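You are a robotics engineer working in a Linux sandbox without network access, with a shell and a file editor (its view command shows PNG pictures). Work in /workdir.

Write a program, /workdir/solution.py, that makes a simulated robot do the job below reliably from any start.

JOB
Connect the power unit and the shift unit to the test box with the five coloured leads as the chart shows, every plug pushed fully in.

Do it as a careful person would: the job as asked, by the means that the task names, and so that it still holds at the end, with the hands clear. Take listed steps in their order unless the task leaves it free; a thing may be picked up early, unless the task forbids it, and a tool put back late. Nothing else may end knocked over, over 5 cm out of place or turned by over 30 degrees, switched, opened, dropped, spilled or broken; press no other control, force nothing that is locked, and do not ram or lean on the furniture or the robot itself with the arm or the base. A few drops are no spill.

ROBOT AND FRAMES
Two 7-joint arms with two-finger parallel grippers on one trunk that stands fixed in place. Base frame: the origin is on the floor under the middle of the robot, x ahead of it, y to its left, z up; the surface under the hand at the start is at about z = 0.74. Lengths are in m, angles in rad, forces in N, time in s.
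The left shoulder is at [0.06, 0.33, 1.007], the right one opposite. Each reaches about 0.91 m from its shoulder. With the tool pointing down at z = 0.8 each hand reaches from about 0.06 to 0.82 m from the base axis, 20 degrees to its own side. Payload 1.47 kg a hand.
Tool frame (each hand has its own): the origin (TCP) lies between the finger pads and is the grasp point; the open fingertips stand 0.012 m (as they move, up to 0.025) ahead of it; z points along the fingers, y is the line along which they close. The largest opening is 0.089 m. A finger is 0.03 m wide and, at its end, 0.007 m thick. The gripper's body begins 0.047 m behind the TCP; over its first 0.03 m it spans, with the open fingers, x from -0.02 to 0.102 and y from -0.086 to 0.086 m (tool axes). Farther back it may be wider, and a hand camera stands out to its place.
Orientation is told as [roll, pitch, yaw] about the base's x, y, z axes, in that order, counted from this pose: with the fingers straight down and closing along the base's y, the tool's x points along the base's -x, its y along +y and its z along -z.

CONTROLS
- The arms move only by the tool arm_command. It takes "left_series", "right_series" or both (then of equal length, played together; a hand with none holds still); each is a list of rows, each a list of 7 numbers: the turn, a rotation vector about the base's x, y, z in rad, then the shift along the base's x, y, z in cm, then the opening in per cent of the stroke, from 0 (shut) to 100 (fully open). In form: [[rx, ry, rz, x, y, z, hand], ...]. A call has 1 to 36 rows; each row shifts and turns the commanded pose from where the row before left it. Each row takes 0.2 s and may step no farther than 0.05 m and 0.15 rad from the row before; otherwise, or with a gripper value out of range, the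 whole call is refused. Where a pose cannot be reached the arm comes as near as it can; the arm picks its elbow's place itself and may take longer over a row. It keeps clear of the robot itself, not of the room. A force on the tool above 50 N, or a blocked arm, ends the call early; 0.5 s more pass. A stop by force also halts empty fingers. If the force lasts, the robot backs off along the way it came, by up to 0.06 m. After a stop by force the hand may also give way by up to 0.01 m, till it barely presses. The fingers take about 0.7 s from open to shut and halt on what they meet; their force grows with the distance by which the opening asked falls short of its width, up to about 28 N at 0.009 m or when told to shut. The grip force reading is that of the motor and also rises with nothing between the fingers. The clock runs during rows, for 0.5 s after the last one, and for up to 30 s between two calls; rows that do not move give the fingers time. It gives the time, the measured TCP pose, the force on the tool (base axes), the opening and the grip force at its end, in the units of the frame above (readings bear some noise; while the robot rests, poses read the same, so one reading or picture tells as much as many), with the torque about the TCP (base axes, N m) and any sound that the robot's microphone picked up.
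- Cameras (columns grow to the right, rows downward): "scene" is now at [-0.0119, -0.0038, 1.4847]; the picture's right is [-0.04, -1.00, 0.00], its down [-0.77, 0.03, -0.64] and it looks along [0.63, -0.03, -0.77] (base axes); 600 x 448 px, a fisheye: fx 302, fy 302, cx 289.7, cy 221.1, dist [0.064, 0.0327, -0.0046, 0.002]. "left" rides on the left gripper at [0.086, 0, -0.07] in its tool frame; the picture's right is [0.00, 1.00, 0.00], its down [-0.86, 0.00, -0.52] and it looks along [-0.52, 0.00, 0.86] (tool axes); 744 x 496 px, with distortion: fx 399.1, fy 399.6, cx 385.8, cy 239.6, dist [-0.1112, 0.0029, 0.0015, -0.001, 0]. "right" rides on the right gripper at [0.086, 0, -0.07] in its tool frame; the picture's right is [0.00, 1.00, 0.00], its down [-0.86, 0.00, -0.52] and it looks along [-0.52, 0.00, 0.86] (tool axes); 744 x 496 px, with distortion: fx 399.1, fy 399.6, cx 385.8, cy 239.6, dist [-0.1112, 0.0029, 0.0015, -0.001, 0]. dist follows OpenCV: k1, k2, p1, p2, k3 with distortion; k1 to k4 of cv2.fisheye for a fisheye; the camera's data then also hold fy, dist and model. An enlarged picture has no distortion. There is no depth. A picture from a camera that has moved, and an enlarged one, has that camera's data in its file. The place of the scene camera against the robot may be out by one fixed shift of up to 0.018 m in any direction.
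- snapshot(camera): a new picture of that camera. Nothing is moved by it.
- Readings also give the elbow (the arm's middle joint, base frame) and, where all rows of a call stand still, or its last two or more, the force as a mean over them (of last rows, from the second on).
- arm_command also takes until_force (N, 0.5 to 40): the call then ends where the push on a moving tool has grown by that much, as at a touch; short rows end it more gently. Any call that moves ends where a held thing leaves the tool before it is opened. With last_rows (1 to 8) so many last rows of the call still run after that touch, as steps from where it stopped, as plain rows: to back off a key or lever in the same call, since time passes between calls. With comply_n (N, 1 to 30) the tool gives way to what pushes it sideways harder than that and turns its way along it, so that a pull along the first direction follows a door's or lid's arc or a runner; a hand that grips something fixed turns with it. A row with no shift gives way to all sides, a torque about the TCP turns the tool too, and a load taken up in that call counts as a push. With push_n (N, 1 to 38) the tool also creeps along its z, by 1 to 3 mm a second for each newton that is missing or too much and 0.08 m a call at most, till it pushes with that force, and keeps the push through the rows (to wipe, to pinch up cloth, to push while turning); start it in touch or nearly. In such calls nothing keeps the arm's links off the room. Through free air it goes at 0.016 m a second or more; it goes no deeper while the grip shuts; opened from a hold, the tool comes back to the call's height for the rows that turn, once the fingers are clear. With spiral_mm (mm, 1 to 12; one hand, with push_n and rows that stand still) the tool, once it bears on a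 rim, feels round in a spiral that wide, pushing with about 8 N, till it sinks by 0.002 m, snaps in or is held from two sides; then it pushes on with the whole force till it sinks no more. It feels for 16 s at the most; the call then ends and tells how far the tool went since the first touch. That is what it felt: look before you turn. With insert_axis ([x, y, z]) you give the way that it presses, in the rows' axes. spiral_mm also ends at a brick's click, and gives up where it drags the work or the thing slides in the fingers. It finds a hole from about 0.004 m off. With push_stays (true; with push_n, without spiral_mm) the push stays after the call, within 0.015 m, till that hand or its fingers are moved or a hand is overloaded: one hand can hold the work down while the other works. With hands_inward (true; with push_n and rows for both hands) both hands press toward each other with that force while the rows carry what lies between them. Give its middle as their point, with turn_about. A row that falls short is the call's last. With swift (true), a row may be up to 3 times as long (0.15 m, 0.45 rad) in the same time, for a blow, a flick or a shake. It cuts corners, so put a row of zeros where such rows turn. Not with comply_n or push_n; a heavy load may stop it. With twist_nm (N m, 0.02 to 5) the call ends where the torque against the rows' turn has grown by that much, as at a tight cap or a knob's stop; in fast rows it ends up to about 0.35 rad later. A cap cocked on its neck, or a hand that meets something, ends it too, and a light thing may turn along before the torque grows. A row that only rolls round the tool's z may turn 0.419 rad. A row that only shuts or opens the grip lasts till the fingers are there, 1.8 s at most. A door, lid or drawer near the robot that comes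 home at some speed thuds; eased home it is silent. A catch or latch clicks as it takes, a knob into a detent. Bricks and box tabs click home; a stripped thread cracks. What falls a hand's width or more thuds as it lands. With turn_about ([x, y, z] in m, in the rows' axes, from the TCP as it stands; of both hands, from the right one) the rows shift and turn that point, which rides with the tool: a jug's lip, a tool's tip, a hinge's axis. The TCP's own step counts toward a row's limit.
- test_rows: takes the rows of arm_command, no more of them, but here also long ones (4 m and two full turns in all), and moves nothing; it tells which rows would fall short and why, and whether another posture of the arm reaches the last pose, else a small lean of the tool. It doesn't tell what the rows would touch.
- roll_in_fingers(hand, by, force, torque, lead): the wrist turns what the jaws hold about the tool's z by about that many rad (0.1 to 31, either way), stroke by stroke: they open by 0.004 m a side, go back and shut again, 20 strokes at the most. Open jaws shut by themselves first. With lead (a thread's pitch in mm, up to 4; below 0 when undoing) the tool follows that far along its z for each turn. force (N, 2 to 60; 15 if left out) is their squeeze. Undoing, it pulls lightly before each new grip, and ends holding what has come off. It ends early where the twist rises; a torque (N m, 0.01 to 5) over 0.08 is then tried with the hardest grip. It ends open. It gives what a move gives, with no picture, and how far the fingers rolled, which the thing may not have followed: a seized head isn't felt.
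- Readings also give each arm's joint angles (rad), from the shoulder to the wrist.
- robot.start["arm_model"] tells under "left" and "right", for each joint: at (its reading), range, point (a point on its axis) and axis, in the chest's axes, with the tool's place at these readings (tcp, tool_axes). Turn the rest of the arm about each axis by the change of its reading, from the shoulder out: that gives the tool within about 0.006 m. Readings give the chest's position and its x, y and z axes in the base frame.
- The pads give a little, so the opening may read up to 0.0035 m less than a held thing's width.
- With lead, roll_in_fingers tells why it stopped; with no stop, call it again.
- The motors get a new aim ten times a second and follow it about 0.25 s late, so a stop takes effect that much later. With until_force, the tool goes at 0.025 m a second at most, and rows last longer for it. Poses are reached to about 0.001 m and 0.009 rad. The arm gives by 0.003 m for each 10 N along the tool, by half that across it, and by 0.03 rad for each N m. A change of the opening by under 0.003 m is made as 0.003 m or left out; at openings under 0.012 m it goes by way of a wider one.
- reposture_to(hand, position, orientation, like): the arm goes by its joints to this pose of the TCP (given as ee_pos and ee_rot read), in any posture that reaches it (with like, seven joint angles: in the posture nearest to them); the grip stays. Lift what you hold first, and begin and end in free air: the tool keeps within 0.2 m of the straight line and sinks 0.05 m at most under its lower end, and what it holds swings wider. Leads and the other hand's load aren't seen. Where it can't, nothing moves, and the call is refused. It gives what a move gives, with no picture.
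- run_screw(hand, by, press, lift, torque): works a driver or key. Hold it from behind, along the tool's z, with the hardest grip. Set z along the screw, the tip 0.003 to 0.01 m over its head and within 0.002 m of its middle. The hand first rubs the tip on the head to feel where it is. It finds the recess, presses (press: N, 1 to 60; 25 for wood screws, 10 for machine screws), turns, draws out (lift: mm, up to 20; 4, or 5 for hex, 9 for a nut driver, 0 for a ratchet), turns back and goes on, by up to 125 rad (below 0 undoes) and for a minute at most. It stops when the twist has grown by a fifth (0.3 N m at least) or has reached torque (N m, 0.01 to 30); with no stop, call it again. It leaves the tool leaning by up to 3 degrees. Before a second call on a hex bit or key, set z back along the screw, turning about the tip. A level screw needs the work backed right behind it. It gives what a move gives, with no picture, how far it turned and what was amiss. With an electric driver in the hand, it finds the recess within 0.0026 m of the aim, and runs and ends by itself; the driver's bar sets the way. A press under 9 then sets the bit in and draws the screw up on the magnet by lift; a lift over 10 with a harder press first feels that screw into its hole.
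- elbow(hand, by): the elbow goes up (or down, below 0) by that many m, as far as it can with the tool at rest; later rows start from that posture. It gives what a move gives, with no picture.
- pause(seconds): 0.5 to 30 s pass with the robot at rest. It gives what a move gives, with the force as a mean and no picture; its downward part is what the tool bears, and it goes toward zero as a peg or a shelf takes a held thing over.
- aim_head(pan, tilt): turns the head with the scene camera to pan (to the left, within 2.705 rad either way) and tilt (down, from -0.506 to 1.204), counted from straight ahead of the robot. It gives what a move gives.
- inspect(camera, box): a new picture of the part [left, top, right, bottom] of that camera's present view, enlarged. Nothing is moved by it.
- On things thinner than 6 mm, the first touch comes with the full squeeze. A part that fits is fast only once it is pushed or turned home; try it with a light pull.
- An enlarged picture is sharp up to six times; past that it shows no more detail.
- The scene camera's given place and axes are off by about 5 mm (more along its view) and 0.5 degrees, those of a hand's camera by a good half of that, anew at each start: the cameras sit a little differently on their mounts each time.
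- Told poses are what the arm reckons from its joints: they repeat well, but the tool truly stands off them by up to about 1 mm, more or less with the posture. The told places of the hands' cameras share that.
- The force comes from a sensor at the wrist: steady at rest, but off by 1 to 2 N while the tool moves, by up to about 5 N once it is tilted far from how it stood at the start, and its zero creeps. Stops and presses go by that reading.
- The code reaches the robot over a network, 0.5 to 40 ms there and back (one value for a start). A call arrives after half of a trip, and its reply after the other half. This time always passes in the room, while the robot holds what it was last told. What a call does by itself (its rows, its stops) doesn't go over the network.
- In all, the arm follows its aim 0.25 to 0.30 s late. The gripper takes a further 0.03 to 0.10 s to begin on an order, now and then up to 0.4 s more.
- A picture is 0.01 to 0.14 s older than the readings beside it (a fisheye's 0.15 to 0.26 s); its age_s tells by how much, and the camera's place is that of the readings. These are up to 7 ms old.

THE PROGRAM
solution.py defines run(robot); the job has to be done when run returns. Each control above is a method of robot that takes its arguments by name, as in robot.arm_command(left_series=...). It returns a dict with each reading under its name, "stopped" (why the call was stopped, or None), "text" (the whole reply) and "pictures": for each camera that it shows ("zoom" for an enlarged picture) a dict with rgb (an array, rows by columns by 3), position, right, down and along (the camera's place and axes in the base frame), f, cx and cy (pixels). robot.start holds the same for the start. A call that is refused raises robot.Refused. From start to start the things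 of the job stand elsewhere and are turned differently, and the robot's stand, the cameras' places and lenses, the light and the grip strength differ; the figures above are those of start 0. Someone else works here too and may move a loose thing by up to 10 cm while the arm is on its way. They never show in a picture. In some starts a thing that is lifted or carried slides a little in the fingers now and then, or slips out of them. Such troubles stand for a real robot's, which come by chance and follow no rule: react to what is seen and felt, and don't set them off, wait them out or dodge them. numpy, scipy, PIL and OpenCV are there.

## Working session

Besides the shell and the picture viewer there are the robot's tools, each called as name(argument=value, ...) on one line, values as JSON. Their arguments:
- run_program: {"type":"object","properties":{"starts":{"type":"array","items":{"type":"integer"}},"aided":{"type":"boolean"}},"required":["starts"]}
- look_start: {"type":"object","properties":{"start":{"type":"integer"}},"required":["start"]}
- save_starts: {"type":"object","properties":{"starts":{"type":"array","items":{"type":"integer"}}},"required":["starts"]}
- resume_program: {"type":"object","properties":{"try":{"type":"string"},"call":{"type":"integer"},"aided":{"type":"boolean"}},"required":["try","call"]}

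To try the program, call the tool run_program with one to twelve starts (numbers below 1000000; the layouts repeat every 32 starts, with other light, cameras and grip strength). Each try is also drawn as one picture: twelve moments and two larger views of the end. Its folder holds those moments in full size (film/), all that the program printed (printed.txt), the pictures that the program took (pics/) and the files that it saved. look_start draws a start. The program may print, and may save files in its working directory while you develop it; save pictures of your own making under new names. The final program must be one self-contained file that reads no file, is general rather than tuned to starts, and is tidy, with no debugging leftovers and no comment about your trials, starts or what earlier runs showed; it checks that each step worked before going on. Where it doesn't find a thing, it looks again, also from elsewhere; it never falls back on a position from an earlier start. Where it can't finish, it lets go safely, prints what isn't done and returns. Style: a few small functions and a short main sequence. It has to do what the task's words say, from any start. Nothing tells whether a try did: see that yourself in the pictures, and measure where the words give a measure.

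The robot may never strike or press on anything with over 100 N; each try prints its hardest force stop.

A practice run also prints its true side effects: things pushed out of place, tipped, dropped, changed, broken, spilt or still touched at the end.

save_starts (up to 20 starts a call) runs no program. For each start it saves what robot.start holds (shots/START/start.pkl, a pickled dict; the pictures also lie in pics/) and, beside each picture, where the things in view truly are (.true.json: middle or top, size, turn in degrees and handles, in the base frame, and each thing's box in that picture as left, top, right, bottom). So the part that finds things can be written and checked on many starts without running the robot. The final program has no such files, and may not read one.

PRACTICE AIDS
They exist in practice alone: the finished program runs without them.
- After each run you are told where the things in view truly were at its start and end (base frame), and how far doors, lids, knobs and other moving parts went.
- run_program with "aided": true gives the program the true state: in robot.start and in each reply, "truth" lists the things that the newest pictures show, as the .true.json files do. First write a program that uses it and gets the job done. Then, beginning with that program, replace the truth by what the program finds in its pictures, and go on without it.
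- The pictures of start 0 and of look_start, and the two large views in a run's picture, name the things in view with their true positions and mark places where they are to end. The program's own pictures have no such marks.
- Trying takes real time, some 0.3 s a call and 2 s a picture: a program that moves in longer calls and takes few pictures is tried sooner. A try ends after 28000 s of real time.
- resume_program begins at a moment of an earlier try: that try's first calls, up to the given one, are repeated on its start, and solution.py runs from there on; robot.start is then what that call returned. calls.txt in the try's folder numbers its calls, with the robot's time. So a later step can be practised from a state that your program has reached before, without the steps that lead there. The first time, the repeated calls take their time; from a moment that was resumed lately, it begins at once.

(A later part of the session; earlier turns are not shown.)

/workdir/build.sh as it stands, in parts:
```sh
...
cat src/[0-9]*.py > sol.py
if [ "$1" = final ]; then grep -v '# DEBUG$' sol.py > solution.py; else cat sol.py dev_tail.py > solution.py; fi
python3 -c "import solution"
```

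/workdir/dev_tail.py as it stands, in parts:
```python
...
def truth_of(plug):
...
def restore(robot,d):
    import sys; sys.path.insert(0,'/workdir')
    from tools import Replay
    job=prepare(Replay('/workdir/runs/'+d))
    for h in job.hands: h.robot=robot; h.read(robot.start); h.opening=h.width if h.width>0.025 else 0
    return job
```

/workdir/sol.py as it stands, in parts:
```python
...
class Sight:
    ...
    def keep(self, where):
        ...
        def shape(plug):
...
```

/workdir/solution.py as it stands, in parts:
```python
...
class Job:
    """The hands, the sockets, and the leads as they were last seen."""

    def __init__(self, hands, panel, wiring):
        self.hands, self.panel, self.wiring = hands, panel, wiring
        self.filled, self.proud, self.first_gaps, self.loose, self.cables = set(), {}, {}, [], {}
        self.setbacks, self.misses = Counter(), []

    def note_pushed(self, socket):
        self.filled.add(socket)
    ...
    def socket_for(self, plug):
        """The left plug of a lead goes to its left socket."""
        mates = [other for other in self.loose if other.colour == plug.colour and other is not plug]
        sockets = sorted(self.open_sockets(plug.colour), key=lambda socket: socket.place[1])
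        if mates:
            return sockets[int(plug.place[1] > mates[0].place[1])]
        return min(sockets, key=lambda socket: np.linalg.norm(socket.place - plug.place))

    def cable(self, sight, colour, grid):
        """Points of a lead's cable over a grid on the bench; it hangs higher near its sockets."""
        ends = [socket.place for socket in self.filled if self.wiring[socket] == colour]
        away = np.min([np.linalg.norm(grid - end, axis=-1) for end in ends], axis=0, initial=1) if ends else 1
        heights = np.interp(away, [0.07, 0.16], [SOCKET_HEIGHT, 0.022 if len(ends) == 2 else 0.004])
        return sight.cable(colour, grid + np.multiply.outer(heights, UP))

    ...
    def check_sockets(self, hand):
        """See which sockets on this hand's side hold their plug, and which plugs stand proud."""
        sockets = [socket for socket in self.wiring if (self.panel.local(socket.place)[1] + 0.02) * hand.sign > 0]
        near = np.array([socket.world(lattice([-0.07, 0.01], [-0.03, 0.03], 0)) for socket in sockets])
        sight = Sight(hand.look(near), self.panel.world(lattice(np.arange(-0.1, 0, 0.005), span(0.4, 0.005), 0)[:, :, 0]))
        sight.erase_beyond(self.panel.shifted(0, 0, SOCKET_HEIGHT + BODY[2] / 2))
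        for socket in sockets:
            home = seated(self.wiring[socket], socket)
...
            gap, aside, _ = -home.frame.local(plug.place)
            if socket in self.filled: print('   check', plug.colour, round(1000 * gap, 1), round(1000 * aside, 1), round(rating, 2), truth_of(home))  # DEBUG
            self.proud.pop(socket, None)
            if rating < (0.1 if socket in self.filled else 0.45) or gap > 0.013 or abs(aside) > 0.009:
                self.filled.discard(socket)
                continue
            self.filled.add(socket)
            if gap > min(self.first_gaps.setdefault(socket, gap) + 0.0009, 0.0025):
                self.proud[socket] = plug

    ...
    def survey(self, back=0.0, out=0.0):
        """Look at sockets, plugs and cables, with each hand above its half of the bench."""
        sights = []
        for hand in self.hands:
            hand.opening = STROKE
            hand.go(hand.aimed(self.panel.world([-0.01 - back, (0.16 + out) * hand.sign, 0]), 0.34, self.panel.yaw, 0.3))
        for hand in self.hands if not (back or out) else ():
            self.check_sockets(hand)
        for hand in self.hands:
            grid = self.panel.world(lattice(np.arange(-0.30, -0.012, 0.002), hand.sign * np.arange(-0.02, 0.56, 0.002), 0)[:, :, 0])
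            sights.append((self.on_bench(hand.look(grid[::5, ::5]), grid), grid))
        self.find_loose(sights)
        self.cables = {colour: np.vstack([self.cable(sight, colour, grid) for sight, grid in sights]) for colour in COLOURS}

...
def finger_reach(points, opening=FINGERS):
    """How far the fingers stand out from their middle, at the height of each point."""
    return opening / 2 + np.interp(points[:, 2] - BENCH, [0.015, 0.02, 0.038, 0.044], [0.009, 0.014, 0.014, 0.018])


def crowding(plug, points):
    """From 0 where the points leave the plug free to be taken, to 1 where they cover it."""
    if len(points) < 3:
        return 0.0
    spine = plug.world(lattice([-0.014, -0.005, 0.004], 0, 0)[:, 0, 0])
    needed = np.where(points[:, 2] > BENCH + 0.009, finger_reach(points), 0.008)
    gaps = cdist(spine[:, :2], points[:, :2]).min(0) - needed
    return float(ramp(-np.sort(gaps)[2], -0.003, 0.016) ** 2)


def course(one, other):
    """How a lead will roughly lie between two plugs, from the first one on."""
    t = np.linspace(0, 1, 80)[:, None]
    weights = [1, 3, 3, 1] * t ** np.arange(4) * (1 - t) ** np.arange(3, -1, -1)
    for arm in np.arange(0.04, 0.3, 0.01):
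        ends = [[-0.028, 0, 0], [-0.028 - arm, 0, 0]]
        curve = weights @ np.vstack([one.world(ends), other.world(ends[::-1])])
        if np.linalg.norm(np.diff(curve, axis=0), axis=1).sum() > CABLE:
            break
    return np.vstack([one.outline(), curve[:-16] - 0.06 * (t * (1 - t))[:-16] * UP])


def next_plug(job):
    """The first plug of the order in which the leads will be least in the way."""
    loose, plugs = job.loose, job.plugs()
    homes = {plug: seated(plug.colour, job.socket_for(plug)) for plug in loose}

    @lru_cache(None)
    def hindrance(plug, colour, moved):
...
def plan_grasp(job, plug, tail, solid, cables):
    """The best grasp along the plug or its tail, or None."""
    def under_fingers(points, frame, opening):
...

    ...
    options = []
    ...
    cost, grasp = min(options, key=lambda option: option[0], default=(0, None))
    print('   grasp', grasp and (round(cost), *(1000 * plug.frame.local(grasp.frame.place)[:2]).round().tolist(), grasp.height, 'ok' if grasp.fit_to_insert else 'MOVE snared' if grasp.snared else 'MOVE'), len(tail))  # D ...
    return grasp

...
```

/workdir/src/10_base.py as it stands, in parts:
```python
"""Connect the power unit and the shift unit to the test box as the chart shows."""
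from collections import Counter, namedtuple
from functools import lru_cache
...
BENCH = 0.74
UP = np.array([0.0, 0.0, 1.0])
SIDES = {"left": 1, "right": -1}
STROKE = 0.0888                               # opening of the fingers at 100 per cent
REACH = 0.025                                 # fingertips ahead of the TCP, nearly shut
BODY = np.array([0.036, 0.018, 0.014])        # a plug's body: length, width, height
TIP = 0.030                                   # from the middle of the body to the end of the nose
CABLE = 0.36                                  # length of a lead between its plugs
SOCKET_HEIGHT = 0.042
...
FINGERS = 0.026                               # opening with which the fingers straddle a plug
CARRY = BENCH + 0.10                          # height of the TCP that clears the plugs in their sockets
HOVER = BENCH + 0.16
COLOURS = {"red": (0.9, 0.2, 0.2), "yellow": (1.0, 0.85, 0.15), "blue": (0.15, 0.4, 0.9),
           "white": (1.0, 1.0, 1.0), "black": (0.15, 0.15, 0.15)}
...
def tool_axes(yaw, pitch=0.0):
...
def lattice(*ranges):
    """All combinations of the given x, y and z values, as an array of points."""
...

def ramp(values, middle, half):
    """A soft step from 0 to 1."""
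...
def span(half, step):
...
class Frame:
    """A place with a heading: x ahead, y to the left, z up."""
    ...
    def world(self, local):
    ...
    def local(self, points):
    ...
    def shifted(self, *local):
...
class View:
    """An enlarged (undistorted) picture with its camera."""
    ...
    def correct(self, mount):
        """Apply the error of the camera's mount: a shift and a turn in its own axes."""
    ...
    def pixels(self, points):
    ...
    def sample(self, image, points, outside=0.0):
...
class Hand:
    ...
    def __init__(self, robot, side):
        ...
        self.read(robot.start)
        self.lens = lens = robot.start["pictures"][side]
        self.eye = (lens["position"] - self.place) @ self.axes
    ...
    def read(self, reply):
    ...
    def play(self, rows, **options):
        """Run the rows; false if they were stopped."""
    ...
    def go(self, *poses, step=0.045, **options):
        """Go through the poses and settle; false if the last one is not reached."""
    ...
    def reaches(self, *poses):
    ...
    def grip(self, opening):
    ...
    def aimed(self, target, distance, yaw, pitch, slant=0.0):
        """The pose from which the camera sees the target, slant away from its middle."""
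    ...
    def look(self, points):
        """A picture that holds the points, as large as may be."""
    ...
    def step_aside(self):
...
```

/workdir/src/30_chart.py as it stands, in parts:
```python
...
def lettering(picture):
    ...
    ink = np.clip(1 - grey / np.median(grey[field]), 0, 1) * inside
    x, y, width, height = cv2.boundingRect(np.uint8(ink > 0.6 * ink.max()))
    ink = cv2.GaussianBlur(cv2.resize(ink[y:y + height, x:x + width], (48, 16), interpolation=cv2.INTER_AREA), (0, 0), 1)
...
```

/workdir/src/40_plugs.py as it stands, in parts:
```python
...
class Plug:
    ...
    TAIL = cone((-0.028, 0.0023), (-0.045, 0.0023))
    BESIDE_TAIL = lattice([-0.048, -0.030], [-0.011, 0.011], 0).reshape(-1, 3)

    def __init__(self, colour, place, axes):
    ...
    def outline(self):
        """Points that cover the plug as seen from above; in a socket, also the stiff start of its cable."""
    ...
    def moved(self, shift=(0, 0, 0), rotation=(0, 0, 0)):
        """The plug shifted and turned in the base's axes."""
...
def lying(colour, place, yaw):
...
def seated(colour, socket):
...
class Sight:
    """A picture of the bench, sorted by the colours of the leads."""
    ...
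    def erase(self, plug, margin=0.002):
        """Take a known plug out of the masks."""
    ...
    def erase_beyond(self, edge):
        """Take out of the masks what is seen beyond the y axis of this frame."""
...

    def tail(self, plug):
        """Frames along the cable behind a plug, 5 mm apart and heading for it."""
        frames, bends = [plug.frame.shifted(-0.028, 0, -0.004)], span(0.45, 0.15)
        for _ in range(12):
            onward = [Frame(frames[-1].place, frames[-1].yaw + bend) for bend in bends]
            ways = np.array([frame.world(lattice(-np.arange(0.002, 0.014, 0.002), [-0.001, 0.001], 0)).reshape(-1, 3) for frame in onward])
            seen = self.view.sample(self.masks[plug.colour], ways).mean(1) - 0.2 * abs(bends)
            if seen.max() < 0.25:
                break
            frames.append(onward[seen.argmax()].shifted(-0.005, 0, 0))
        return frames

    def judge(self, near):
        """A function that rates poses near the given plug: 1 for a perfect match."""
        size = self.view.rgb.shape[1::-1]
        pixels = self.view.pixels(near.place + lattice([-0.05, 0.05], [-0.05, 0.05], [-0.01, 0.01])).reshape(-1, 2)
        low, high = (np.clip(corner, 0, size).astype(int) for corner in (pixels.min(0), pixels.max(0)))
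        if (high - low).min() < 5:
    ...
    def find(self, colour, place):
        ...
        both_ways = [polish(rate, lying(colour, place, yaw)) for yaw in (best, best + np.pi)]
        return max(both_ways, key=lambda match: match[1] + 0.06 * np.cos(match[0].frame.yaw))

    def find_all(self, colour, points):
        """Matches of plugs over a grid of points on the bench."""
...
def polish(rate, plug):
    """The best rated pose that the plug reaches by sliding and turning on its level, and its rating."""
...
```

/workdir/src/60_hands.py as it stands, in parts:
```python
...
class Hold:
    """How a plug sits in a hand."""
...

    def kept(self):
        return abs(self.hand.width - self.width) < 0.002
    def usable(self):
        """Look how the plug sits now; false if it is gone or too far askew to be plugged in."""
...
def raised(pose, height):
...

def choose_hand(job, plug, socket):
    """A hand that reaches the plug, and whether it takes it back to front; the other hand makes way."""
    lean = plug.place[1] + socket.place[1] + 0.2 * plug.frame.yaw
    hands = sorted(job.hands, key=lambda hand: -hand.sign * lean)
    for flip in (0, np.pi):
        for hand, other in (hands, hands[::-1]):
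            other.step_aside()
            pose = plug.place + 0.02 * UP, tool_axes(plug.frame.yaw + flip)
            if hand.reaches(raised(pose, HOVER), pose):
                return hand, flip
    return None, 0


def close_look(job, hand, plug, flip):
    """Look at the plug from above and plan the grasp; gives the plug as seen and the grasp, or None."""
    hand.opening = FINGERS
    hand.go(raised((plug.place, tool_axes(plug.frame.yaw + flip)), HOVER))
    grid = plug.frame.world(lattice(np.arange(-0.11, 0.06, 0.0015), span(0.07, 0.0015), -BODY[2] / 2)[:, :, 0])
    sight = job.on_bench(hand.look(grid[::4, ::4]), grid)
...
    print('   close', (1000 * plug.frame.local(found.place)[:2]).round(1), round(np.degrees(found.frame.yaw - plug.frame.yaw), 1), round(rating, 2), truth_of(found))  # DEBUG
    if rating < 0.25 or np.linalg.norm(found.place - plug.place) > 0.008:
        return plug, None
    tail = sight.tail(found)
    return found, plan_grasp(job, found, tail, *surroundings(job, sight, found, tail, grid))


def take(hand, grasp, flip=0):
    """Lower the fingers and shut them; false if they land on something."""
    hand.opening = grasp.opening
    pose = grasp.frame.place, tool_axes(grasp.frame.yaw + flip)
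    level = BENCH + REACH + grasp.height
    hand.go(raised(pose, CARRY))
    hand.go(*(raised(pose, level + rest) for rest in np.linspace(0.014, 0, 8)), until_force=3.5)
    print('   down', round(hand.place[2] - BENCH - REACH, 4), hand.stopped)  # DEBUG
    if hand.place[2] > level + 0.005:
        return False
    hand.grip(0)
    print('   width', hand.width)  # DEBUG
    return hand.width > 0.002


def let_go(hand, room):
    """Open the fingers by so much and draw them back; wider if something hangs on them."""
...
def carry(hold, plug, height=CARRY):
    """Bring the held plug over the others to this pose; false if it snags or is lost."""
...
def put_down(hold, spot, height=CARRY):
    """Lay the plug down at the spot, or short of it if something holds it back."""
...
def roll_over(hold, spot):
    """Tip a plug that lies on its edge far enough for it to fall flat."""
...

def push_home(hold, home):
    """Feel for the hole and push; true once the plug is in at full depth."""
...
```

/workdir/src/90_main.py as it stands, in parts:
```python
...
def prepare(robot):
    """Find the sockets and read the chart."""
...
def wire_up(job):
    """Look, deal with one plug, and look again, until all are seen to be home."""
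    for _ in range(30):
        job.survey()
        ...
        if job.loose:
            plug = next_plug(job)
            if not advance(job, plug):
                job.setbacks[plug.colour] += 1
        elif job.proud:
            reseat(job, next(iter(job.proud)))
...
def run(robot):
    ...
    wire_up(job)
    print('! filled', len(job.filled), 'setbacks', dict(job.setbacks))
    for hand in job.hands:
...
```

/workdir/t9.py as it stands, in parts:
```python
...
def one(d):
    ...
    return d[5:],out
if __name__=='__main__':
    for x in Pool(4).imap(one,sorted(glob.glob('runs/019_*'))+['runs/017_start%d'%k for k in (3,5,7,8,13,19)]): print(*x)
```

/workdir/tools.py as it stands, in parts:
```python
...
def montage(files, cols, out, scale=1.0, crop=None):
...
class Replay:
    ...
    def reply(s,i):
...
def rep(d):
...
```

View /workdir/view/a.png

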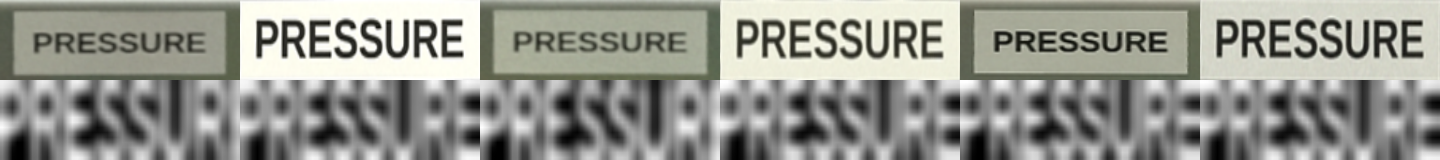

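```bash
cd /workdir && sed -i 's/ink > 0.6 \* ink.max()/ink > 0.45 * ink.max()/' src/30_chart.py && ./build.sh && python3 t9.py | tr '\n' ' ' && cat > src/50_plan.py <<'E'

# ---------------------------------------------------------------- what lies where

class Job:
    """The hands, the sockets, and the leads as they were last seen."""

    def __init__(self, hands, panel, wiring):
        self.hands, self.panel, self.wiring = hands, panel, wiring
        self.pushed = {}                      # sockets pushed into, with the gap first seen afterwards
        self.filled, self.proud, self.loose, self.cables = set(), {}, [], {}
        self.setbacks, self.misses = [], []   # places of plugs and of grasps that came to nothing

    def open_sockets(self, colour):
        return [socket for socket, its in self.wiring.items() if its == colour and socket not in self.filled]

    def plugs(self):
        return self.loose + [seated(self.wiring[socket], socket) for socket in self.filled]

    def outlines_but(self, plug):
        others = [other for other in self.plugs()
                  if other.colour != plug.colour or np.linalg.norm(other.place - plug.place) > 0.012]
        return np.vstack([NOWHERE] + [other.outline() for other in others])

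    def socket_for(self, plug):
        """The left plug of a lead goes to its left socket."""
        mates = [other for other in self.loose if other.colour == plug.colour and other is not plug]
        sockets = sorted(self.open_sockets(plug.colour), key=lambda socket: socket.place[1])
        if mates:
            return sockets[int(plug.place[1] > mates[0].place[1])]
        return min(sockets, key=lambda socket: np.linalg.norm(socket.place - plug.place))

    def cable(self, sight, colour, grid):
        """Points of a lead's cable over a grid on the bench; it hangs higher near its sockets."""
        ends = [socket.place for socket in self.filled if self.wiring[socket] == colour]
        away = np.min([np.linalg.norm(grid - end, axis=-1) for end in ends], axis=0) if ends else 1
        heights = np.interp(away, [0.07, 0.16], [SOCKET_HEIGHT, 0.022 if len(ends) == 2 else 0.004])
        return sight.cable(colour, grid + np.multiply.outer(heights, UP))

    def on_bench(self, view, grid):
        sight = Sight(view, grid[::3, ::3])
        sight.erase_beyond(self.panel.shifted(-0.003, 0, 0.01))
        for socket in self.filled:
            sight.erase(seated(self.wiring[socket], socket))
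        return sight

    def check_sockets(self, hand):
        """See which sockets on this hand's side hold their plug, and which plugs stand proud."""
        sockets = [socket for socket in self.pushed if (self.panel.local(socket.place)[1] + 0.02) * hand.sign > 0]
        if not sockets:
            return
        row = self.panel.shifted(0, 0, SOCKET_HEIGHT)
        view = hand.look(row.world(lattice([-0.07, 0.01], hand.sign * np.array([-0.03, 0.33]), 0)))
        sight = Sight(view, self.panel.world(patch(-0.1, 0, -0.4, 0.4, 0.005)))
        sight.erase_beyond(row.shifted(0, 0, BODY[2] / 2))
        for socket in sockets:
            home = seated(self.wiring[socket], socket)
            plug, rating = polish(sight.judge(home), home)
            gap, aside, _ = -home.frame.local(plug.place)
            print('   check', plug.colour, round(1000 * gap, 1), round(1000 * aside, 1), round(rating, 2), truth_of(home))  # DEBUG
            self.filled.discard(socket)
            self.proud.pop(socket, None)
            if rating > 0.25 and gap < 0.013 and abs(aside) < 0.006:
                self.filled.add(socket)
                self.pushed[socket] = gap if self.pushed[socket] is None else self.pushed[socket]
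                if gap > min(self.pushed[socket] + 0.0009, 0.0025):
                    self.proud[socket] = gap

    def find_loose(self, sights):
        matches = [match for sight, grid in sights for colour in COLOURS if self.open_sockets(colour)
                   for match in sight.find_all(colour, grid)]
        self.loose = []
        for plug, rating in sorted(matches, key=lambda match: -match[1]):
            mates = [other for other in self.loose if other.colour == plug.colour]
            apart = all(np.linalg.norm(other.place - plug.place) > 0.014 for other in mates)
            if rating > 0.25 and apart and len(mates) < len(self.open_sockets(plug.colour)):
                self.loose.append(plug)
                print('   loose', plug.colour, self.panel.local(plug.place)[:2], round(np.degrees(plug.frame.yaw)), round(rating, 2), truth_of(plug))  # DEBUG
                for sight, _ in sights:
                    sight.erase(plug)

    def survey(self, back=0.0, out=0.0):
        """Look at sockets, plugs and cables, with each hand above its half of the bench."""
        sights = []
        for hand in self.hands:
            hand.opening = STROKE
            middle = self.panel.world([-0.01 - back, (0.16 + out) * hand.sign, 0])
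            hand.go(hand.aimed(middle, 0.34, self.panel.yaw, 0.3))
        for hand in self.hands if not (back or out) else ():
            self.check_sockets(hand)
        for hand in self.hands:
            grid = self.panel.world(patch(-0.30, -0.012, -0.02, 0.56, 0.002) * [1, hand.sign, 1])
            sights.append((self.on_bench(hand.look(grid[::5, ::5]), grid), grid))
        self.find_loose(sights)
        self.cables = {colour: np.vstack([self.cable(sight, colour, grid) for sight, grid in sights])
                       for colour in COLOURS}

    def lost(self):
        return len(self.wiring) - len(self.filled) - len(self.loose)


# ---------------------------------------------------------------- which plug comes next

def finger_reach(points, opening=FINGERS):
    """How far the fingers stand out from their middle, at the height of each point."""
    return opening / 2 + np.interp(points[:, 2] - BENCH, [0.015, 0.02, 0.038, 0.044], [0.009, 0.014, 0.014, 0.018])


def gripper_clears(job, frame):
    """Whether the gripper, lowered with this place and heading, stays off the boxes."""
    corners = [[0.02, 0.058, 0], [0.02, -0.058, 0], [-0.1, 0.055, 0], [-0.1, -0.055, 0]]
    return job.panel.local(frame.world(corners))[:, 0].max() < -0.001


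def crowding(job, plug, points):
    """From 0 where the points leave the plug free to be taken, to 1 where they cover it."""
    if len(points) < 3:
        return 0.0
    middle = -0.005 if gripper_clears(job, plug.frame.shifted(-0.017, 0, 0)) else -0.04
    spine = plug.world([[middle + along, 0, 0] for along in (-0.009, 0, 0.009)])
    needed = np.where(points[:, 2] > BENCH + 0.009, finger_reach(points), 0.008)
    gaps = cdist(spine[:, :2], points[:, :2]).min(0) - needed
    return float(ramp(-np.sort(gaps)[2], -0.003, 0.016) ** 2)


def course(one, other):
    """How a lead will roughly lie between two plugs, from the first one on."""
    t = np.linspace(0, 1, 80)[:, None]
    weights = [1, 3, 3, 1] * t ** np.arange(4) * (1 - t) ** np.arange(3, -1, -1)
    for arm in np.arange(0.04, 0.3, 0.01):
        ends = [[-0.028, 0, 0], [-0.028 - arm, 0, 0]]
        curve = weights @ np.vstack([one.world(ends), other.world(ends[::-1])])
        if np.linalg.norm(np.diff(curve, axis=0), axis=1).sum() > CABLE:
            break
    return np.vstack([one.outline(), curve[:-16] - 0.06 * (t * (1 - t))[:-16] * UP])


def next_plug(job):
    """The first plug of the order in which the leads will be least in the way."""
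    loose, plugs = job.loose, job.plugs()
    homes = {plug: seated(plug.colour, job.socket_for(plug)) for plug in loose}

    @lru_cache(None)
    def hindrance(plug, colour, moved):
        lead = [homes[end] if end in moved else end for end in plugs if end.colour == colour and end is not plug]
        parts = [NOWHERE] + [end.outline() for end in lead]
        if colour == plug.colour and lead and lead[0] in loose:
            return crowding(job, plug, parts[1]) + np.linalg.norm(homes[plug].place - plug.place)
        if colour == plug.colour:
            parts += [course(end, plug) for end in lead]
        elif moved and len(lead) == 2:
            parts += [course(*lead), course(*lead[::-1])]
        else:
            parts.append(job.cables[colour])
        half_done = colour != plug.colour and sum(end in loose for end in lead) == 1
        return crowding(job, plug, np.vstack(parts)) + 0.1 * half_done

    @lru_cache(None)
    def effort(moved):
        options = []
        for k, plug in enumerate(loose):
            if plug not in moved:
                cost = sum(hindrance(plug, colour, frozenset(end for end in moved if end.colour == colour))
                           for colour in COLOURS)
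                cost += 0 if moved else 0.15 * count_near(job.setbacks, plug.place, 0.012) ** 2
                options.append((cost + effort(moved | {plug})[0], k))
        return min(options, default=(0.0, None))

    print('   effort', effort(frozenset()))  # DEBUG
    return loose[effort(frozenset())[1]]


# ---------------------------------------------------------------- where to take it

Grasp = namedtuple("Grasp", "frame opening height entry on_body snared fit_to_insert")


def other_cables(job, sight, plug, tail, grid):
    """Points of all cables near a plug but its own tail."""
    cables = [job.cable(sight, colour, grid) for colour in COLOURS if colour not in (plug.colour, "black")]
    sight.erase(plug, 0.001)
    own = sight.cable(plug.colour, grid + 0.004 * UP)
    for points in [own] + [job.cable(sight, "black", grid)] * (plug.colour != "black"):
        cables.append(points[cdist(points[:, :2], [frame.place[:2] for frame in tail]).min(1) > 0.006])
    return np.vstack(cables)


def under_fingers(points, frame, opening, margin=0.0):
    along, aside, _ = abs(frame.local(points)).T
    return points[(along < 0.0165 + margin) & (aside < finger_reach(points, opening) + margin)]


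def way_in(job, frame, solid, cables):
    """The nearest place where the shut fingers get down between hanging cables to slide to the frame, or None."""
    hanging, high = (points[points[:, 2] > BENCH + 0.012] for points in (cables, solid))
    shifts = lattice(span(0.036, 0.006), span(0.036, 0.006), 0).reshape(-1, 3)
    for shift in sorted(shifts, key=np.linalg.norm):
        entry = frame.shifted(*shift)
        if len(under_fingers(hanging, entry, 0, 0.003)) < 2 and gripper_clears(job, entry):
            if not any(len(under_fingers(high, frame.shifted(*part * shift), 0, 0.001)) for part in (0.33, 0.67, 1)):
                return entry.place
    return None


def rate_grasp(job, plug, frame, on_body, fit, solid, cables):
    """The cost of taking the plug or its tail there, and the grasp."""
    opening, entry, cost = FINGERS if on_body else 0.016, None, 0
    points = under_fingers(cables, frame, opening)
    high = points[:, 2] > BENCH + (0.019 if on_body else 0.014)
    if high.sum() > 3 and (entry := way_in(job, frame, solid, cables)) is not None:
        cost, points = 5 + 400 * np.linalg.norm(entry - frame.place), points[~high]
    hanging, between = points[:, 2] > BENCH + 0.009, abs(frame.local(points)[:, 1]) < opening / 2 + 0.003
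    on_top = (abs(plug.frame.local(points))[:, :2] < [0.017, 0.008]).all(1)
    caught = (between & (hanging | on_top | (not on_body))).sum()
    snared, height = caught > 3, (0.002 if len(points) < 4 else 0.0055) if on_body else 0.0003
    cost += 60 * (snared or not fit) + 30 * snared + caught + (0.1 + 0.3 * hanging).sum()
    cost += 40 * count_near(job.misses, frame.place, 0.005)
    return cost, Grasp(frame, opening, height, entry, on_body, snared, fit and not snared)


def plan_grasp(job, plug, tail, cables, flip):
    """The best grasp along the plug or its tail, or None."""
    spots = [(800 * abs(along + 0.005) + 4000 * abs(aside), plug.frame.shifted(along, aside, 0), True, -0.02 < along <= 0)
             for along in np.arange(-0.025, 0.02, 0.004) for aside in (0, -0.002, 0.002)]
    spots += [(15 + 1.5 * k, frame, False, False) for k, frame in enumerate(tail[2:])]
    solid, least, best = job.outlines_but(plug), np.inf, None
    for cost, frame, on_body, fit in sorted(spots, key=lambda spot: spot[0]):
        frame = Frame(frame.place, frame.yaw + flip)
        blocked = len(under_fingers(solid, frame, FINGERS if on_body else 0.016)) or not gripper_clears(job, frame)
        if not blocked and cost + 60 * (not fit) < least:
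            more, grasp = rate_grasp(job, plug, frame, on_body, fit and not flip, solid, cables)
            least, best = (cost + more, grasp) if cost + more < least else (least, best)
    print('   grasp', best and (round(least), *(1000 * plug.frame.local(best.frame.place)[:2]).round().tolist(), best.entry is not None and (1000 * best.frame.local(best.entry)[:2]).round().tolist(), 'ok' if best.fit_to_insert else 'MOVE snared' if best.snared else 'MOVE'), len(tail))  # DEBUG
    return best


def free_spot(job, plug, yaw, drag=None):
    """A place nearby where the plug can be taken more easily; drag is the grasp if it can't be lifted there."""
    solid = job.outlines_but(plug)
    cables = np.vstack([points for colour, points in job.cables.items() if colour != plug.colour])
    mates = [other.place for other in job.plugs() if other.colour == plug.colour] + [plug.place]
    options = []
    for shift in lattice(span(0.1, 0.0125), span(0.1, 0.0125), 0).reshape(-1, 3):
        spot, way = lying(plug.colour, plug.place + shift, yaw), np.linalg.norm(shift)
        depth = -job.panel.local(spot.place)[0]
        if not 0.06 < depth < 0.22 or cdist([spot.place], mates).max() > 0.3:
            continue
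        cost = crowding(job, spot, solid) + crowding(job, spot, cables) + 2 * way + 4 * max(depth - 0.14, 0)
        cost += not gripper_clears(job, spot.frame.shifted(0.01, 0, 0))
        if drag:
            path = drag.frame.place[:2] + np.outer(np.linspace(0.2, 1, 9), shift[:2])
            cost += 3 * (cdist(path, solid[:, :2]).min(0) < finger_reach(solid) - 0.004).any() + 2 * (way < 0.025)
            cost += 0.003 * (cdist(path, cables[:, :2]).min(0) < 0.015).sum()
            cost += 3 * (not drag.on_body and shift @ (plug.place - drag.frame.place) > -0.4 * way * np.linalg.norm(plug.place - drag.frame.place))
        options.append((cost, spot))
    return min(options, key=lambda option: option[0], default=(0, plug))[1]
E
python3 - <<'E'
def sub(path, old, new, count=1):
    s=open(path).read(); assert old in s,(path,old); open(path,'w').write(s.replace(old,new,count))
p='src/10_base.py'
sub(p,'from collections import Counter, namedtuple','from collections import namedtuple')
sub(p,'SIDES = {','NOWHERE = np.zeros((0, 3))\nSIDES = {')
sub(p,'''def ramp(''','''def patch(back, front, right, left, step):
    """A level grid of points."""
    return lattice(np.arange(back, front, step), np.arange(right, left, step), 0)[:, :, 0]


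def count_near(places, place, distance):
    return sum(np.linalg.norm(other[:2] - place[:2]) < distance for other in places)


def ramp(''')
p='src/40_plugs.py'
sub(p,'''    BESIDE_TAIL = lattice([-0.048, -0.030], [-0.011, 0.011], 0).reshape(-1, 3)
''','''    BESIDE_TAIL = lattice([-0.048, -0.030], [-0.011, 0.011], 0).reshape(-1, 3)
''')
sub(p,'match[1] + 0.06 * np.cos','match[1] + 0.12 * np.cos')
s=open(p).read(); i=s.index('    def tail(self'); j=s.index('    def judge(')
s=s[:i]+'''    def tail(self, plug):
        """Frames along the cable behind a plug, heading for it; it is followed on under other cables."""
        frames, bends = [plug.frame.shifted(-0.028, 0, -0.004)], span(0.45, 0.15)
        own, frame = self.masks[plug.colour], frames[0]
        likely = own + 0.4 * (sum(self.masks.values()) - own + ~self.known)
        probe = lattice(-np.arange(0.002, 0.014, 0.002), [-0.001, 0.001], 0).reshape(-1, 3)
        for _ in range(20):
            onward = [Frame(frame.place, frame.yaw + bend) for bend in bends]
            seen = self.view.sample(likely, np.array([way.world(probe) for way in onward])).mean(1) - 0.3 * abs(bends)
            if seen.max() < 0.15:
                break
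            frame = onward[seen.argmax()].shifted(-0.005, 0, 0)
            if self.view.sample(own, frame.world([probe + [0.007, 0, 0]])).mean() > 0.15:
                frames.append(frame)
        return frames

'''+s[j:]
s=s.replace("likely = own + 0.4 * (sum(self.masks.values()) - own + ~self.known)","likely = np.float32(own + 0.4 * (sum(self.masks.values()) - own + ~self.known))")
open(p,'w').write(s)

p='src/60_hands.py'
s=open(p).read()
i=s.index('def choose_hand('); j=s.index('def let_go(')
s=s[:i]+'''def choose_hand(job, plug, socket):
    """A hand that reaches the plug, and whether it takes it back to front; the other hand makes way."""
    lean = plug.place[1] + socket.place[1] + 0.2 * plug.frame.yaw
    hands = sorted(job.hands, key=lambda hand: -hand.sign * lean)
    for flip in (0, np.pi) if abs(plug.frame.yaw) < 1.65 else (np.pi, 0):
        for hand, other in (hands, hands[::-1]):
            other.step_aside()
            pose = plug.place + 0.02 * UP, tool_axes(plug.frame.yaw + flip)
            if hand.reaches(raised(pose, HOVER), pose):
                return hand, flip
    return None, 0


def close_look(job, hand, plug, flip):
    """Look at the plug from above and plan the grasp; gives the plug as seen and the grasp, or None."""
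    hand.opening = FINGERS
    hand.go(raised((plug.place, tool_axes(plug.frame.yaw + flip)), HOVER))
    grid = plug.frame.world(patch(-0.16, 0.07, -0.08, 0.08, 0.0015) - BODY[2] / 2 * UP)
    sight = job.on_bench(hand.look(grid[::4, ::4]), grid)
    found, rating = polish(sight.judge(plug), plug)
    print('   close', (1000 * plug.frame.local(found.place)[:2]).round(1), round(np.degrees(found.frame.yaw - plug.frame.yaw), 1), round(rating, 2), truth_of(found))  # DEBUG
    if rating < 0.2 or np.linalg.norm(found.place - plug.place) > 0.008:
        return plug, None
    tail = sight.tail(found)
    return found, plan_grasp(job, found, tail, other_cables(job, sight, found, tail, grid), flip)


def lower(hand, pose, height):
    """Bring the fingertips down to this height over the bench, gently at the last; false if they land early."""
    level = BENCH + REACH + height
    rests = [rest for rest in np.linspace(0.014, 0, 8) if level + rest < hand.place[2]]
    hand.go(*(raised(pose, level + rest) for rest in rests + [0]), until_force=3.5)
    print('   down', round(hand.place[2] - level, 4), hand.stopped)  # DEBUG
    return hand.place[2] < level + 0.005


def slip_in(hand, grasp):
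    """Go down beside hanging cables with the fingers shut, then push the cables aside from below."""
    axes, height = tool_axes(grasp.frame.yaw), 0.016 if grasp.on_body else 0.011
    hand.opening = 0.001
    hand.go(raised((grasp.entry, axes), CARRY))
    if not lower(hand, (grasp.entry, axes), height):
        return False
    hand.go(raised((grasp.frame.place, axes), hand.place[2]), step=0.004, until_force=3.5)
    print('   swept', (1000 * grasp.frame.local(hand.place)[:2]).round(1), hand.stopped)  # DEBUG
    hand.grip(grasp.opening)
    return np.linalg.norm(grasp.frame.local(hand.place)[:2]) < 0.004


def take(hand, grasp):
    """Bring the fingers round the plug and shut them; false if something is in the way or nothing there."""
    pose = grasp.frame.place, tool_axes(grasp.frame.yaw)
    if grasp.entry is None:
        hand.opening = grasp.opening
        hand.go(raised(pose, CARRY))
    elif not slip_in(hand, grasp):
        return False
    if not lower(hand, pose, grasp.height):
        return False
    hand.grip(0)
    print('   width', hand.width)  # DEBUG
    return hand.width > 0.002


'''+s[j:]
i=s.index('def push_home(')
s=s[:i]+'''def push_home(hold, home, forces):
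    """Feel for the hole and push, harder if need be; true once the plug snaps home."""
    hand = hold.hand
    hand.heard = []
    for force in forces:
        hand.play([hand.row()] * 2, push_n=force, spiral_mm=4, insert_axis=home.axes[:, 0].tolist(),
                  turn_about=(hold.plug().world([TIP, 0, 0]) - hand.place).tolist())
        print('   pushed', force, (1000 * home.frame.local(hold.plug().place)).round(1), hand.heard, hand.width, hand.stopped)  # DEBUG
        if any("snap" in sound for sound in hand.heard):
            return True
        if not -0.003 < hold.short_of(home) < 0.008 or not hold.kept():
            break
    return False


def insert(job, hold, socket):
    """Carry the plug to the socket and push it in; else it ends clear of the socket, still held."""
    hand, home = hold.hand, seated(hold.colour, socket)
    ahead = home.axes[:, 0]
    hand.go(raised((hand.place - 0.008 * ahead, hand.axes), CARRY), until_force=5)
    if not (hold.usable() and carry(hold, home.moved(-0.024 * ahead)) and hold.usable()):
        return False
    hand.go(hold.pose(home.moved(-0.014 * ahead)), until_force=5)
    job.pushed[socket] = None
    if push_home(hold, home, (22, 28, 32)):
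        return True
    hand.shift(-0.03 * ahead, step=0.005)
    return False


def deal_with(job, hold, plug, grasp, socket):
    """Plug it in if it is held well, else bring it to lie better; true if it is in."""
    width = hold.width
    yaw = plug.frame.yaw - np.clip(plug.frame.yaw, -0.9, 0.9) * (abs(plug.frame.yaw) > 0.6)
    if grasp.snared or not grasp.on_body:
        put_down(hold, free_spot(job, plug, plug.frame.yaw, grasp), hold.hand.place[2] + 0.002)
    elif abs(width - BODY[2]) < 0.0015:
        roll_over(hold, free_spot(job, plug, yaw))
    elif abs(width - BODY[1]) < 0.0015:
        if grasp.fit_to_insert and insert(job, hold, socket):
            return True
        put_down(hold, free_spot(job, plug, yaw))
    return False


def advance(job, plug):
    """Take a loose plug and bring it a step further."""
    socket, done = job.socket_for(plug), False
    hand, flip = choose_hand(job, plug, socket)
    print('PLUG', plug.colour, hand and hand.side, job.panel.local(plug.place)[:2], round(np.degrees(plug.frame.yaw)), '->', round(job.panel.local(socket.place)[1], 3), REC.n, 'FLIP' if flip else '')  # DEBUG
    plug, grasp = close_look(job, hand, plug, flip) if hand else (plug, None)
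    if grasp:
        if take(hand, grasp):
            aside = plug.frame.local(hand.place)[1] if grasp.on_body else 0
            done = deal_with(job, Hold(hand, plug.moved(aside * plug.axes[:, 1])), plug, grasp, socket)
        let_go(hand, 0.008 if done else 0.028)
    if not done:
        job.setbacks.append(plug.place)
        job.misses += [grasp.frame.place] if grasp else []


def reseat(job, socket):
    """Take a plug that stands proud of its socket and push it home; one that jams is laid down again."""
    home = seated(job.wiring[socket], socket)
    plug = home.moved(-job.proud[socket] * home.axes[:, 0])
    hand = choose_hand(job, home, socket)[0]
    print('PLUG reseat', plug.colour, REC.n)  # DEBUG
    hand.go(raised((plug.place, tool_axes(socket.yaw)), HOVER))
    if take(hand, Grasp(plug.frame.shifted(-0.006, 0, 0), 0.032, SOCKET_HEIGHT - 0.005, None, True, False, True)):
        hold, job.pushed[socket] = Hold(hand, plug), None
        if not push_home(hold, home, [25]) and hold.short_of(home) > 0.002:
            hand.shift(-0.03 * home.axes[:, 0], step=0.005)
            put_down(hold, free_spot(job, lying(plug.colour, socket.world([-0.08, 0, 0]), 0), socket.yaw))
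    elif hand.width < 0.002:
        del job.pushed[socket], job.proud[socket]
        job.filled.discard(socket)
    let_go(hand, 0.012)
'''
s=s.replace('''    def kept(self):''','''    def short_of(self, home):
        return -home.frame.local(self.plug().place)[0]

    def kept(self):''')
open(p,'w').write(s)
p='src/90_main.py'
sub(p,'''            plug = next_plug(job)
            if not advance(job, plug):
                job.setbacks[plug.colour] += 1
''','''            advance(job, next_plug(job))
''')
sub(p,'range(30)','range(40)')
sub(p,"dict(job.setbacks)","len(job.setbacks), 'proud', len(job.proud)")
sub('dev_tail.py','    return job\n','    job.pushed={s:None for s in job.wiring}\n    return job\n')
E
./build.sh; cat > t8.py <<'E'
# offline: survey + planning on recorded pictures
import sys,time,re,io,contextlib
from tools import *
import solution as S
from solution import *
np.set_printoptions(precision=3,suppress=True,linewidth=200)
class T: truth=None; n=0
S.REC=T
def setup(d):
    r=rep(d); r.i=0; job=prepare(r); job.pushed={s:None for s in job.wiring}; return r,job
def feed(job,r,n):
    ks=sorted(r.file)
    a,b=[(a,b) for a,b in zip(ks,ks[1:]) if b==a+1 and r.log[a][1]['camera']=='left' and r.log[b][1]['camera']=='right' and b<n][-1]
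    T.truth=(r.log[a][2].get('truth') or [])+(r.log[b][2].get('truth') or [])
    for h,i in zip(job.hands,(a,b)):
        h.go=lambda *a,**k:True
        h.look=lambda p,i=i,h=h:View(r.reply(i)['pictures']['zoom']).correct(h.mount)
    job.survey()
def closeup(job,r,n,plug):
    i=min(k for k in r.file if k>=n); h=job.hands[r.log[i][1]['camera']=='right']
    h.look=lambda p:View(r.reply(i)['pictures']['zoom']).correct(h.mount)
    return close_look(job,h,plug,0)
def case(d,n):
    r,job=setup(d); t=time.time()
    with contextlib.redirect_stdout(io.StringIO()): feed(job,r,n); nx=next_plug(job)
    m=re.search(r'PLUG (\w+) \w+ \[(.*?)\] .* %d '%n,open('runs/%s/log.txt'%d).read()); at=np.array(m[2].split(),float)
    print(d,n,len(job.filled),len(job.loose),'next',nx.colour,job.panel.local(nx.place)[:2])
    p=min([p for p in job.loose if p.colour==m[1]],key=lambda p:np.linalg.norm(job.panel.local(p.place)[:2]-at))
    p,g=closeup(job,r,n,p)
    if g: print('   spot',1000*(free_spot(job,p,p.frame.yaw,g if g.snared or not g.on_body else None).place-p.place)[:2],round(time.time()-t,1))
if __name__=='__main__':
    for a in sys.argv[1:]: d,n=a.split(':'); case(d,int(n))
E
python3 t8.py 019_start1:68 019_start1:215 019_start1:389 019_start19:131 019_start19:425 019_start14:89 019_start14:373 019_start14:341 019_start4:284 019_start2:189 017_start1:171 017_start11:296
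```

```text
019_start1 [[0.93, 0.92]] 019_start10 [[0.97, 0.95]] 019_start11 [[0.93, 0.94]] 019_start12 [[0.93, 0.88]] 019_start14 [[0.94, 0.94]] 019_start19 [[0.94, 0.93]] 019_start2 [[0.9, 0.95]] 019_start4 [[0.92, 0.95]] 019_start6 [[0.89, 0.9]] 019_start9 [[0.93, 0.95]] 017_start3 [[0.94, 0.97]] 017_start5 [[0.95, 0.96]] 017_start7 [[0.95, 0.96]] 017_start8 [[0.93, 0.93]] 017_start13 [[0.89, 0.96]] 017_start19 [[0.93, 0.97]] 019_start1 68 1 9 next black [-0.056 -0.202]
   close [0.1 0.4] 0.5 0.82 truth d=[-0.2 -1.4  0. ] dyaw=-0 tilt=90
   grasp (0, -5.0, -0.0, False, 'ok') 14
   spot [-12.5   0. ] 0.6
019_start1 215 8 2 next white [-0.055 -0.102]
   close [ 0.5 -0.6] 0.0 0.84 truth d=[-1.2  0.2  0. ] dyaw=-1 tilt=88
   grasp (82, -68.0, -2.0, False, 'MOVE') 14
   spot [-12.5 -37.5] 0.4
019_start1 389 9 1 next white [-0.059 -0.101]
   close [ 0.3 -0.4] -0.0 0.55 truth d=[-0.6 -0.5  0. ] dyaw=-0 tilt=90
   grasp (80, -63.0, -1.0, False, 'MOVE') 12
   spot [-62.5  12.5] 0.4
019_start19 131 4 6 next blue [-0.048  0.002]
   close [1.9 0. ] 0.4 0.85 truth d=[1.1 0.1 0. ] dyaw=-0 tilt=90
   grasp (102, -78.0, 1.0, [-0.0, 24.0], 'MOVE') 12
   spot [-87.5 -25. ] 0.6
019_start19 425 8 2 next blue [-0.043  0.009]
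   close [ 0.7 -1.4] -0.6 0.86 truth d=[-0.3  0.3  0. ] dyaw=0 tilt=90
   grasp (101, -98.0, -1.0, [-18.0, 0.0], 'MOVE') 12
   spot [-100.  -25.] 0.4
019_start14 89 2 8 next black [-0.037 -0.169]
   close [-4.9 -0.3] -3.4 0.47 truth d=[5.5 1.5 0. ] dyaw=-16 tilt=90
   grasp None 4
019_start14 373 8 2 next white [-0.06  -0.084]
   close [1.9 0.4] 1.1 0.75 truth d=[-11.9  -2.3   0. ] dyaw=176 tilt=90
   grasp None 1
019_start14 341 8 2 next white [-0.03  -0.081]
   close [ 0.3 -0.1] -0.8 0.86 truth d=[0.6 0.4 0. ] dyaw=-0 tilt=88
   grasp (88, -38.0, -0.0, [6.0, -18.0], 'MOVE') 13
   spot [-75.   12.5] 0.6
019_start4 284 9 1 next black [-0.079 -0.253]
   close [ 0.4 -0.6] -0.5 0.77 truth d=[-0.1 -0.2  0. ] dyaw=1 tilt=90
   grasp (10, -5.0, 0.0, [-0.0, 12.0], 'ok') 12
   spot [-50.  -37.5] 0.5
019_start2 189 6 4 next white [-0.089 -0.169]
   close [-0.2 -0. ] -0.1 0.83 truth d=[0.5 1.1 0. ] dyaw=-0 tilt=90
   grasp (10, -5.0, 0.0, [-0.0, 12.0], 'ok') 13
   spot [25. 25.] 0.6
017_start1 171 4 6 next black [-0.022 -0.187]
   close [-0. -0.] -0.2 0.84 truth d=[0.3 0.9 0. ] dyaw=1 tilt=89
   grasp (7, -5.0, 0.0, [0.0, 6.0], 'ok') 14
   spot [ 0.  37.5] 0.6
017_start11 296 9 1 next red [-0.023  0.22 ]
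   close [-19.6   1.1] 13.3 0.25 truth d=[16.2 -5.6  3. ] dyaw=-18 tilt=74
```

```bash
cd /workdir && cat > t13.py <<'E'
from t8 import *
ims=[]; keep={}
op=S.plan_grasp
def pg(job,plug,tail,cables,flip):
    g=op(job,plug,tail,cables,flip); keep.update(plug=plug,tail=tail,cables=cables,g=g,solid=job.outlines_but(plug)); return g
S.plan_grasp=pg
ob=S.Job.on_bench
def onb(s,v,g): keep['view']=v; return ob(s,v,g)
S.Job.on_bench=onb
for a in sys.argv[1:]:
    d,n=a.split(':'); keep.clear()
    with contextlib.redirect_stdout(io.StringIO()): case(d,int(n))
    v=keep['view']; im=v.rgb[:,:,::-1].astype(np.uint8).copy()
    def dots(P,c,r=1):
        for p in v.pixels(np.array(P).reshape(-1,3)): cv2.circle(im,tuple(int(x) for x in p),r,c,-1)
    if 'plug' in keep:
        C=keep['cables']; dots(C[C[:,2]>BENCH+0.014],(255,0,255),2); dots(C[C[:,2]<=BENCH+0.014],(0,255,255),2)
        dots(keep['solid'],(0,0,255),2); dots([f.place for f in keep['tail']],(0,255,0),4); dots(keep['plug'].outline(),(255,128,0),2)
        g=keep['g']
        if g: cv2.polylines(im,[np.int32(v.pixels(g.frame.world([[.015,.02,0],[.015,-.02,0],[-.015,-.02,0],[-.015,.02,0]])))],True,(0,128,255),2)
    im=im[::-1,::-1]; s=450/im.shape[0]; im=cv2.resize(im,None,fx=s,fy=s,interpolation=cv2.INTER_AREA); w=im.shape[1]; im=im[:,max(0,w//2-200):w//2+200].copy()
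    cv2.putText(im,a,(5,445),0,.5,(0,0,255),2); ims.append(im)
montage(ims,4,'view/a.png')
E
python3 t13.py 019_start1:215 019_start1:389 019_start14:89 019_start14:373 019_start19:425 017_start11:296 017_start11:306 019_start14:159
```

```text
(no output)
```

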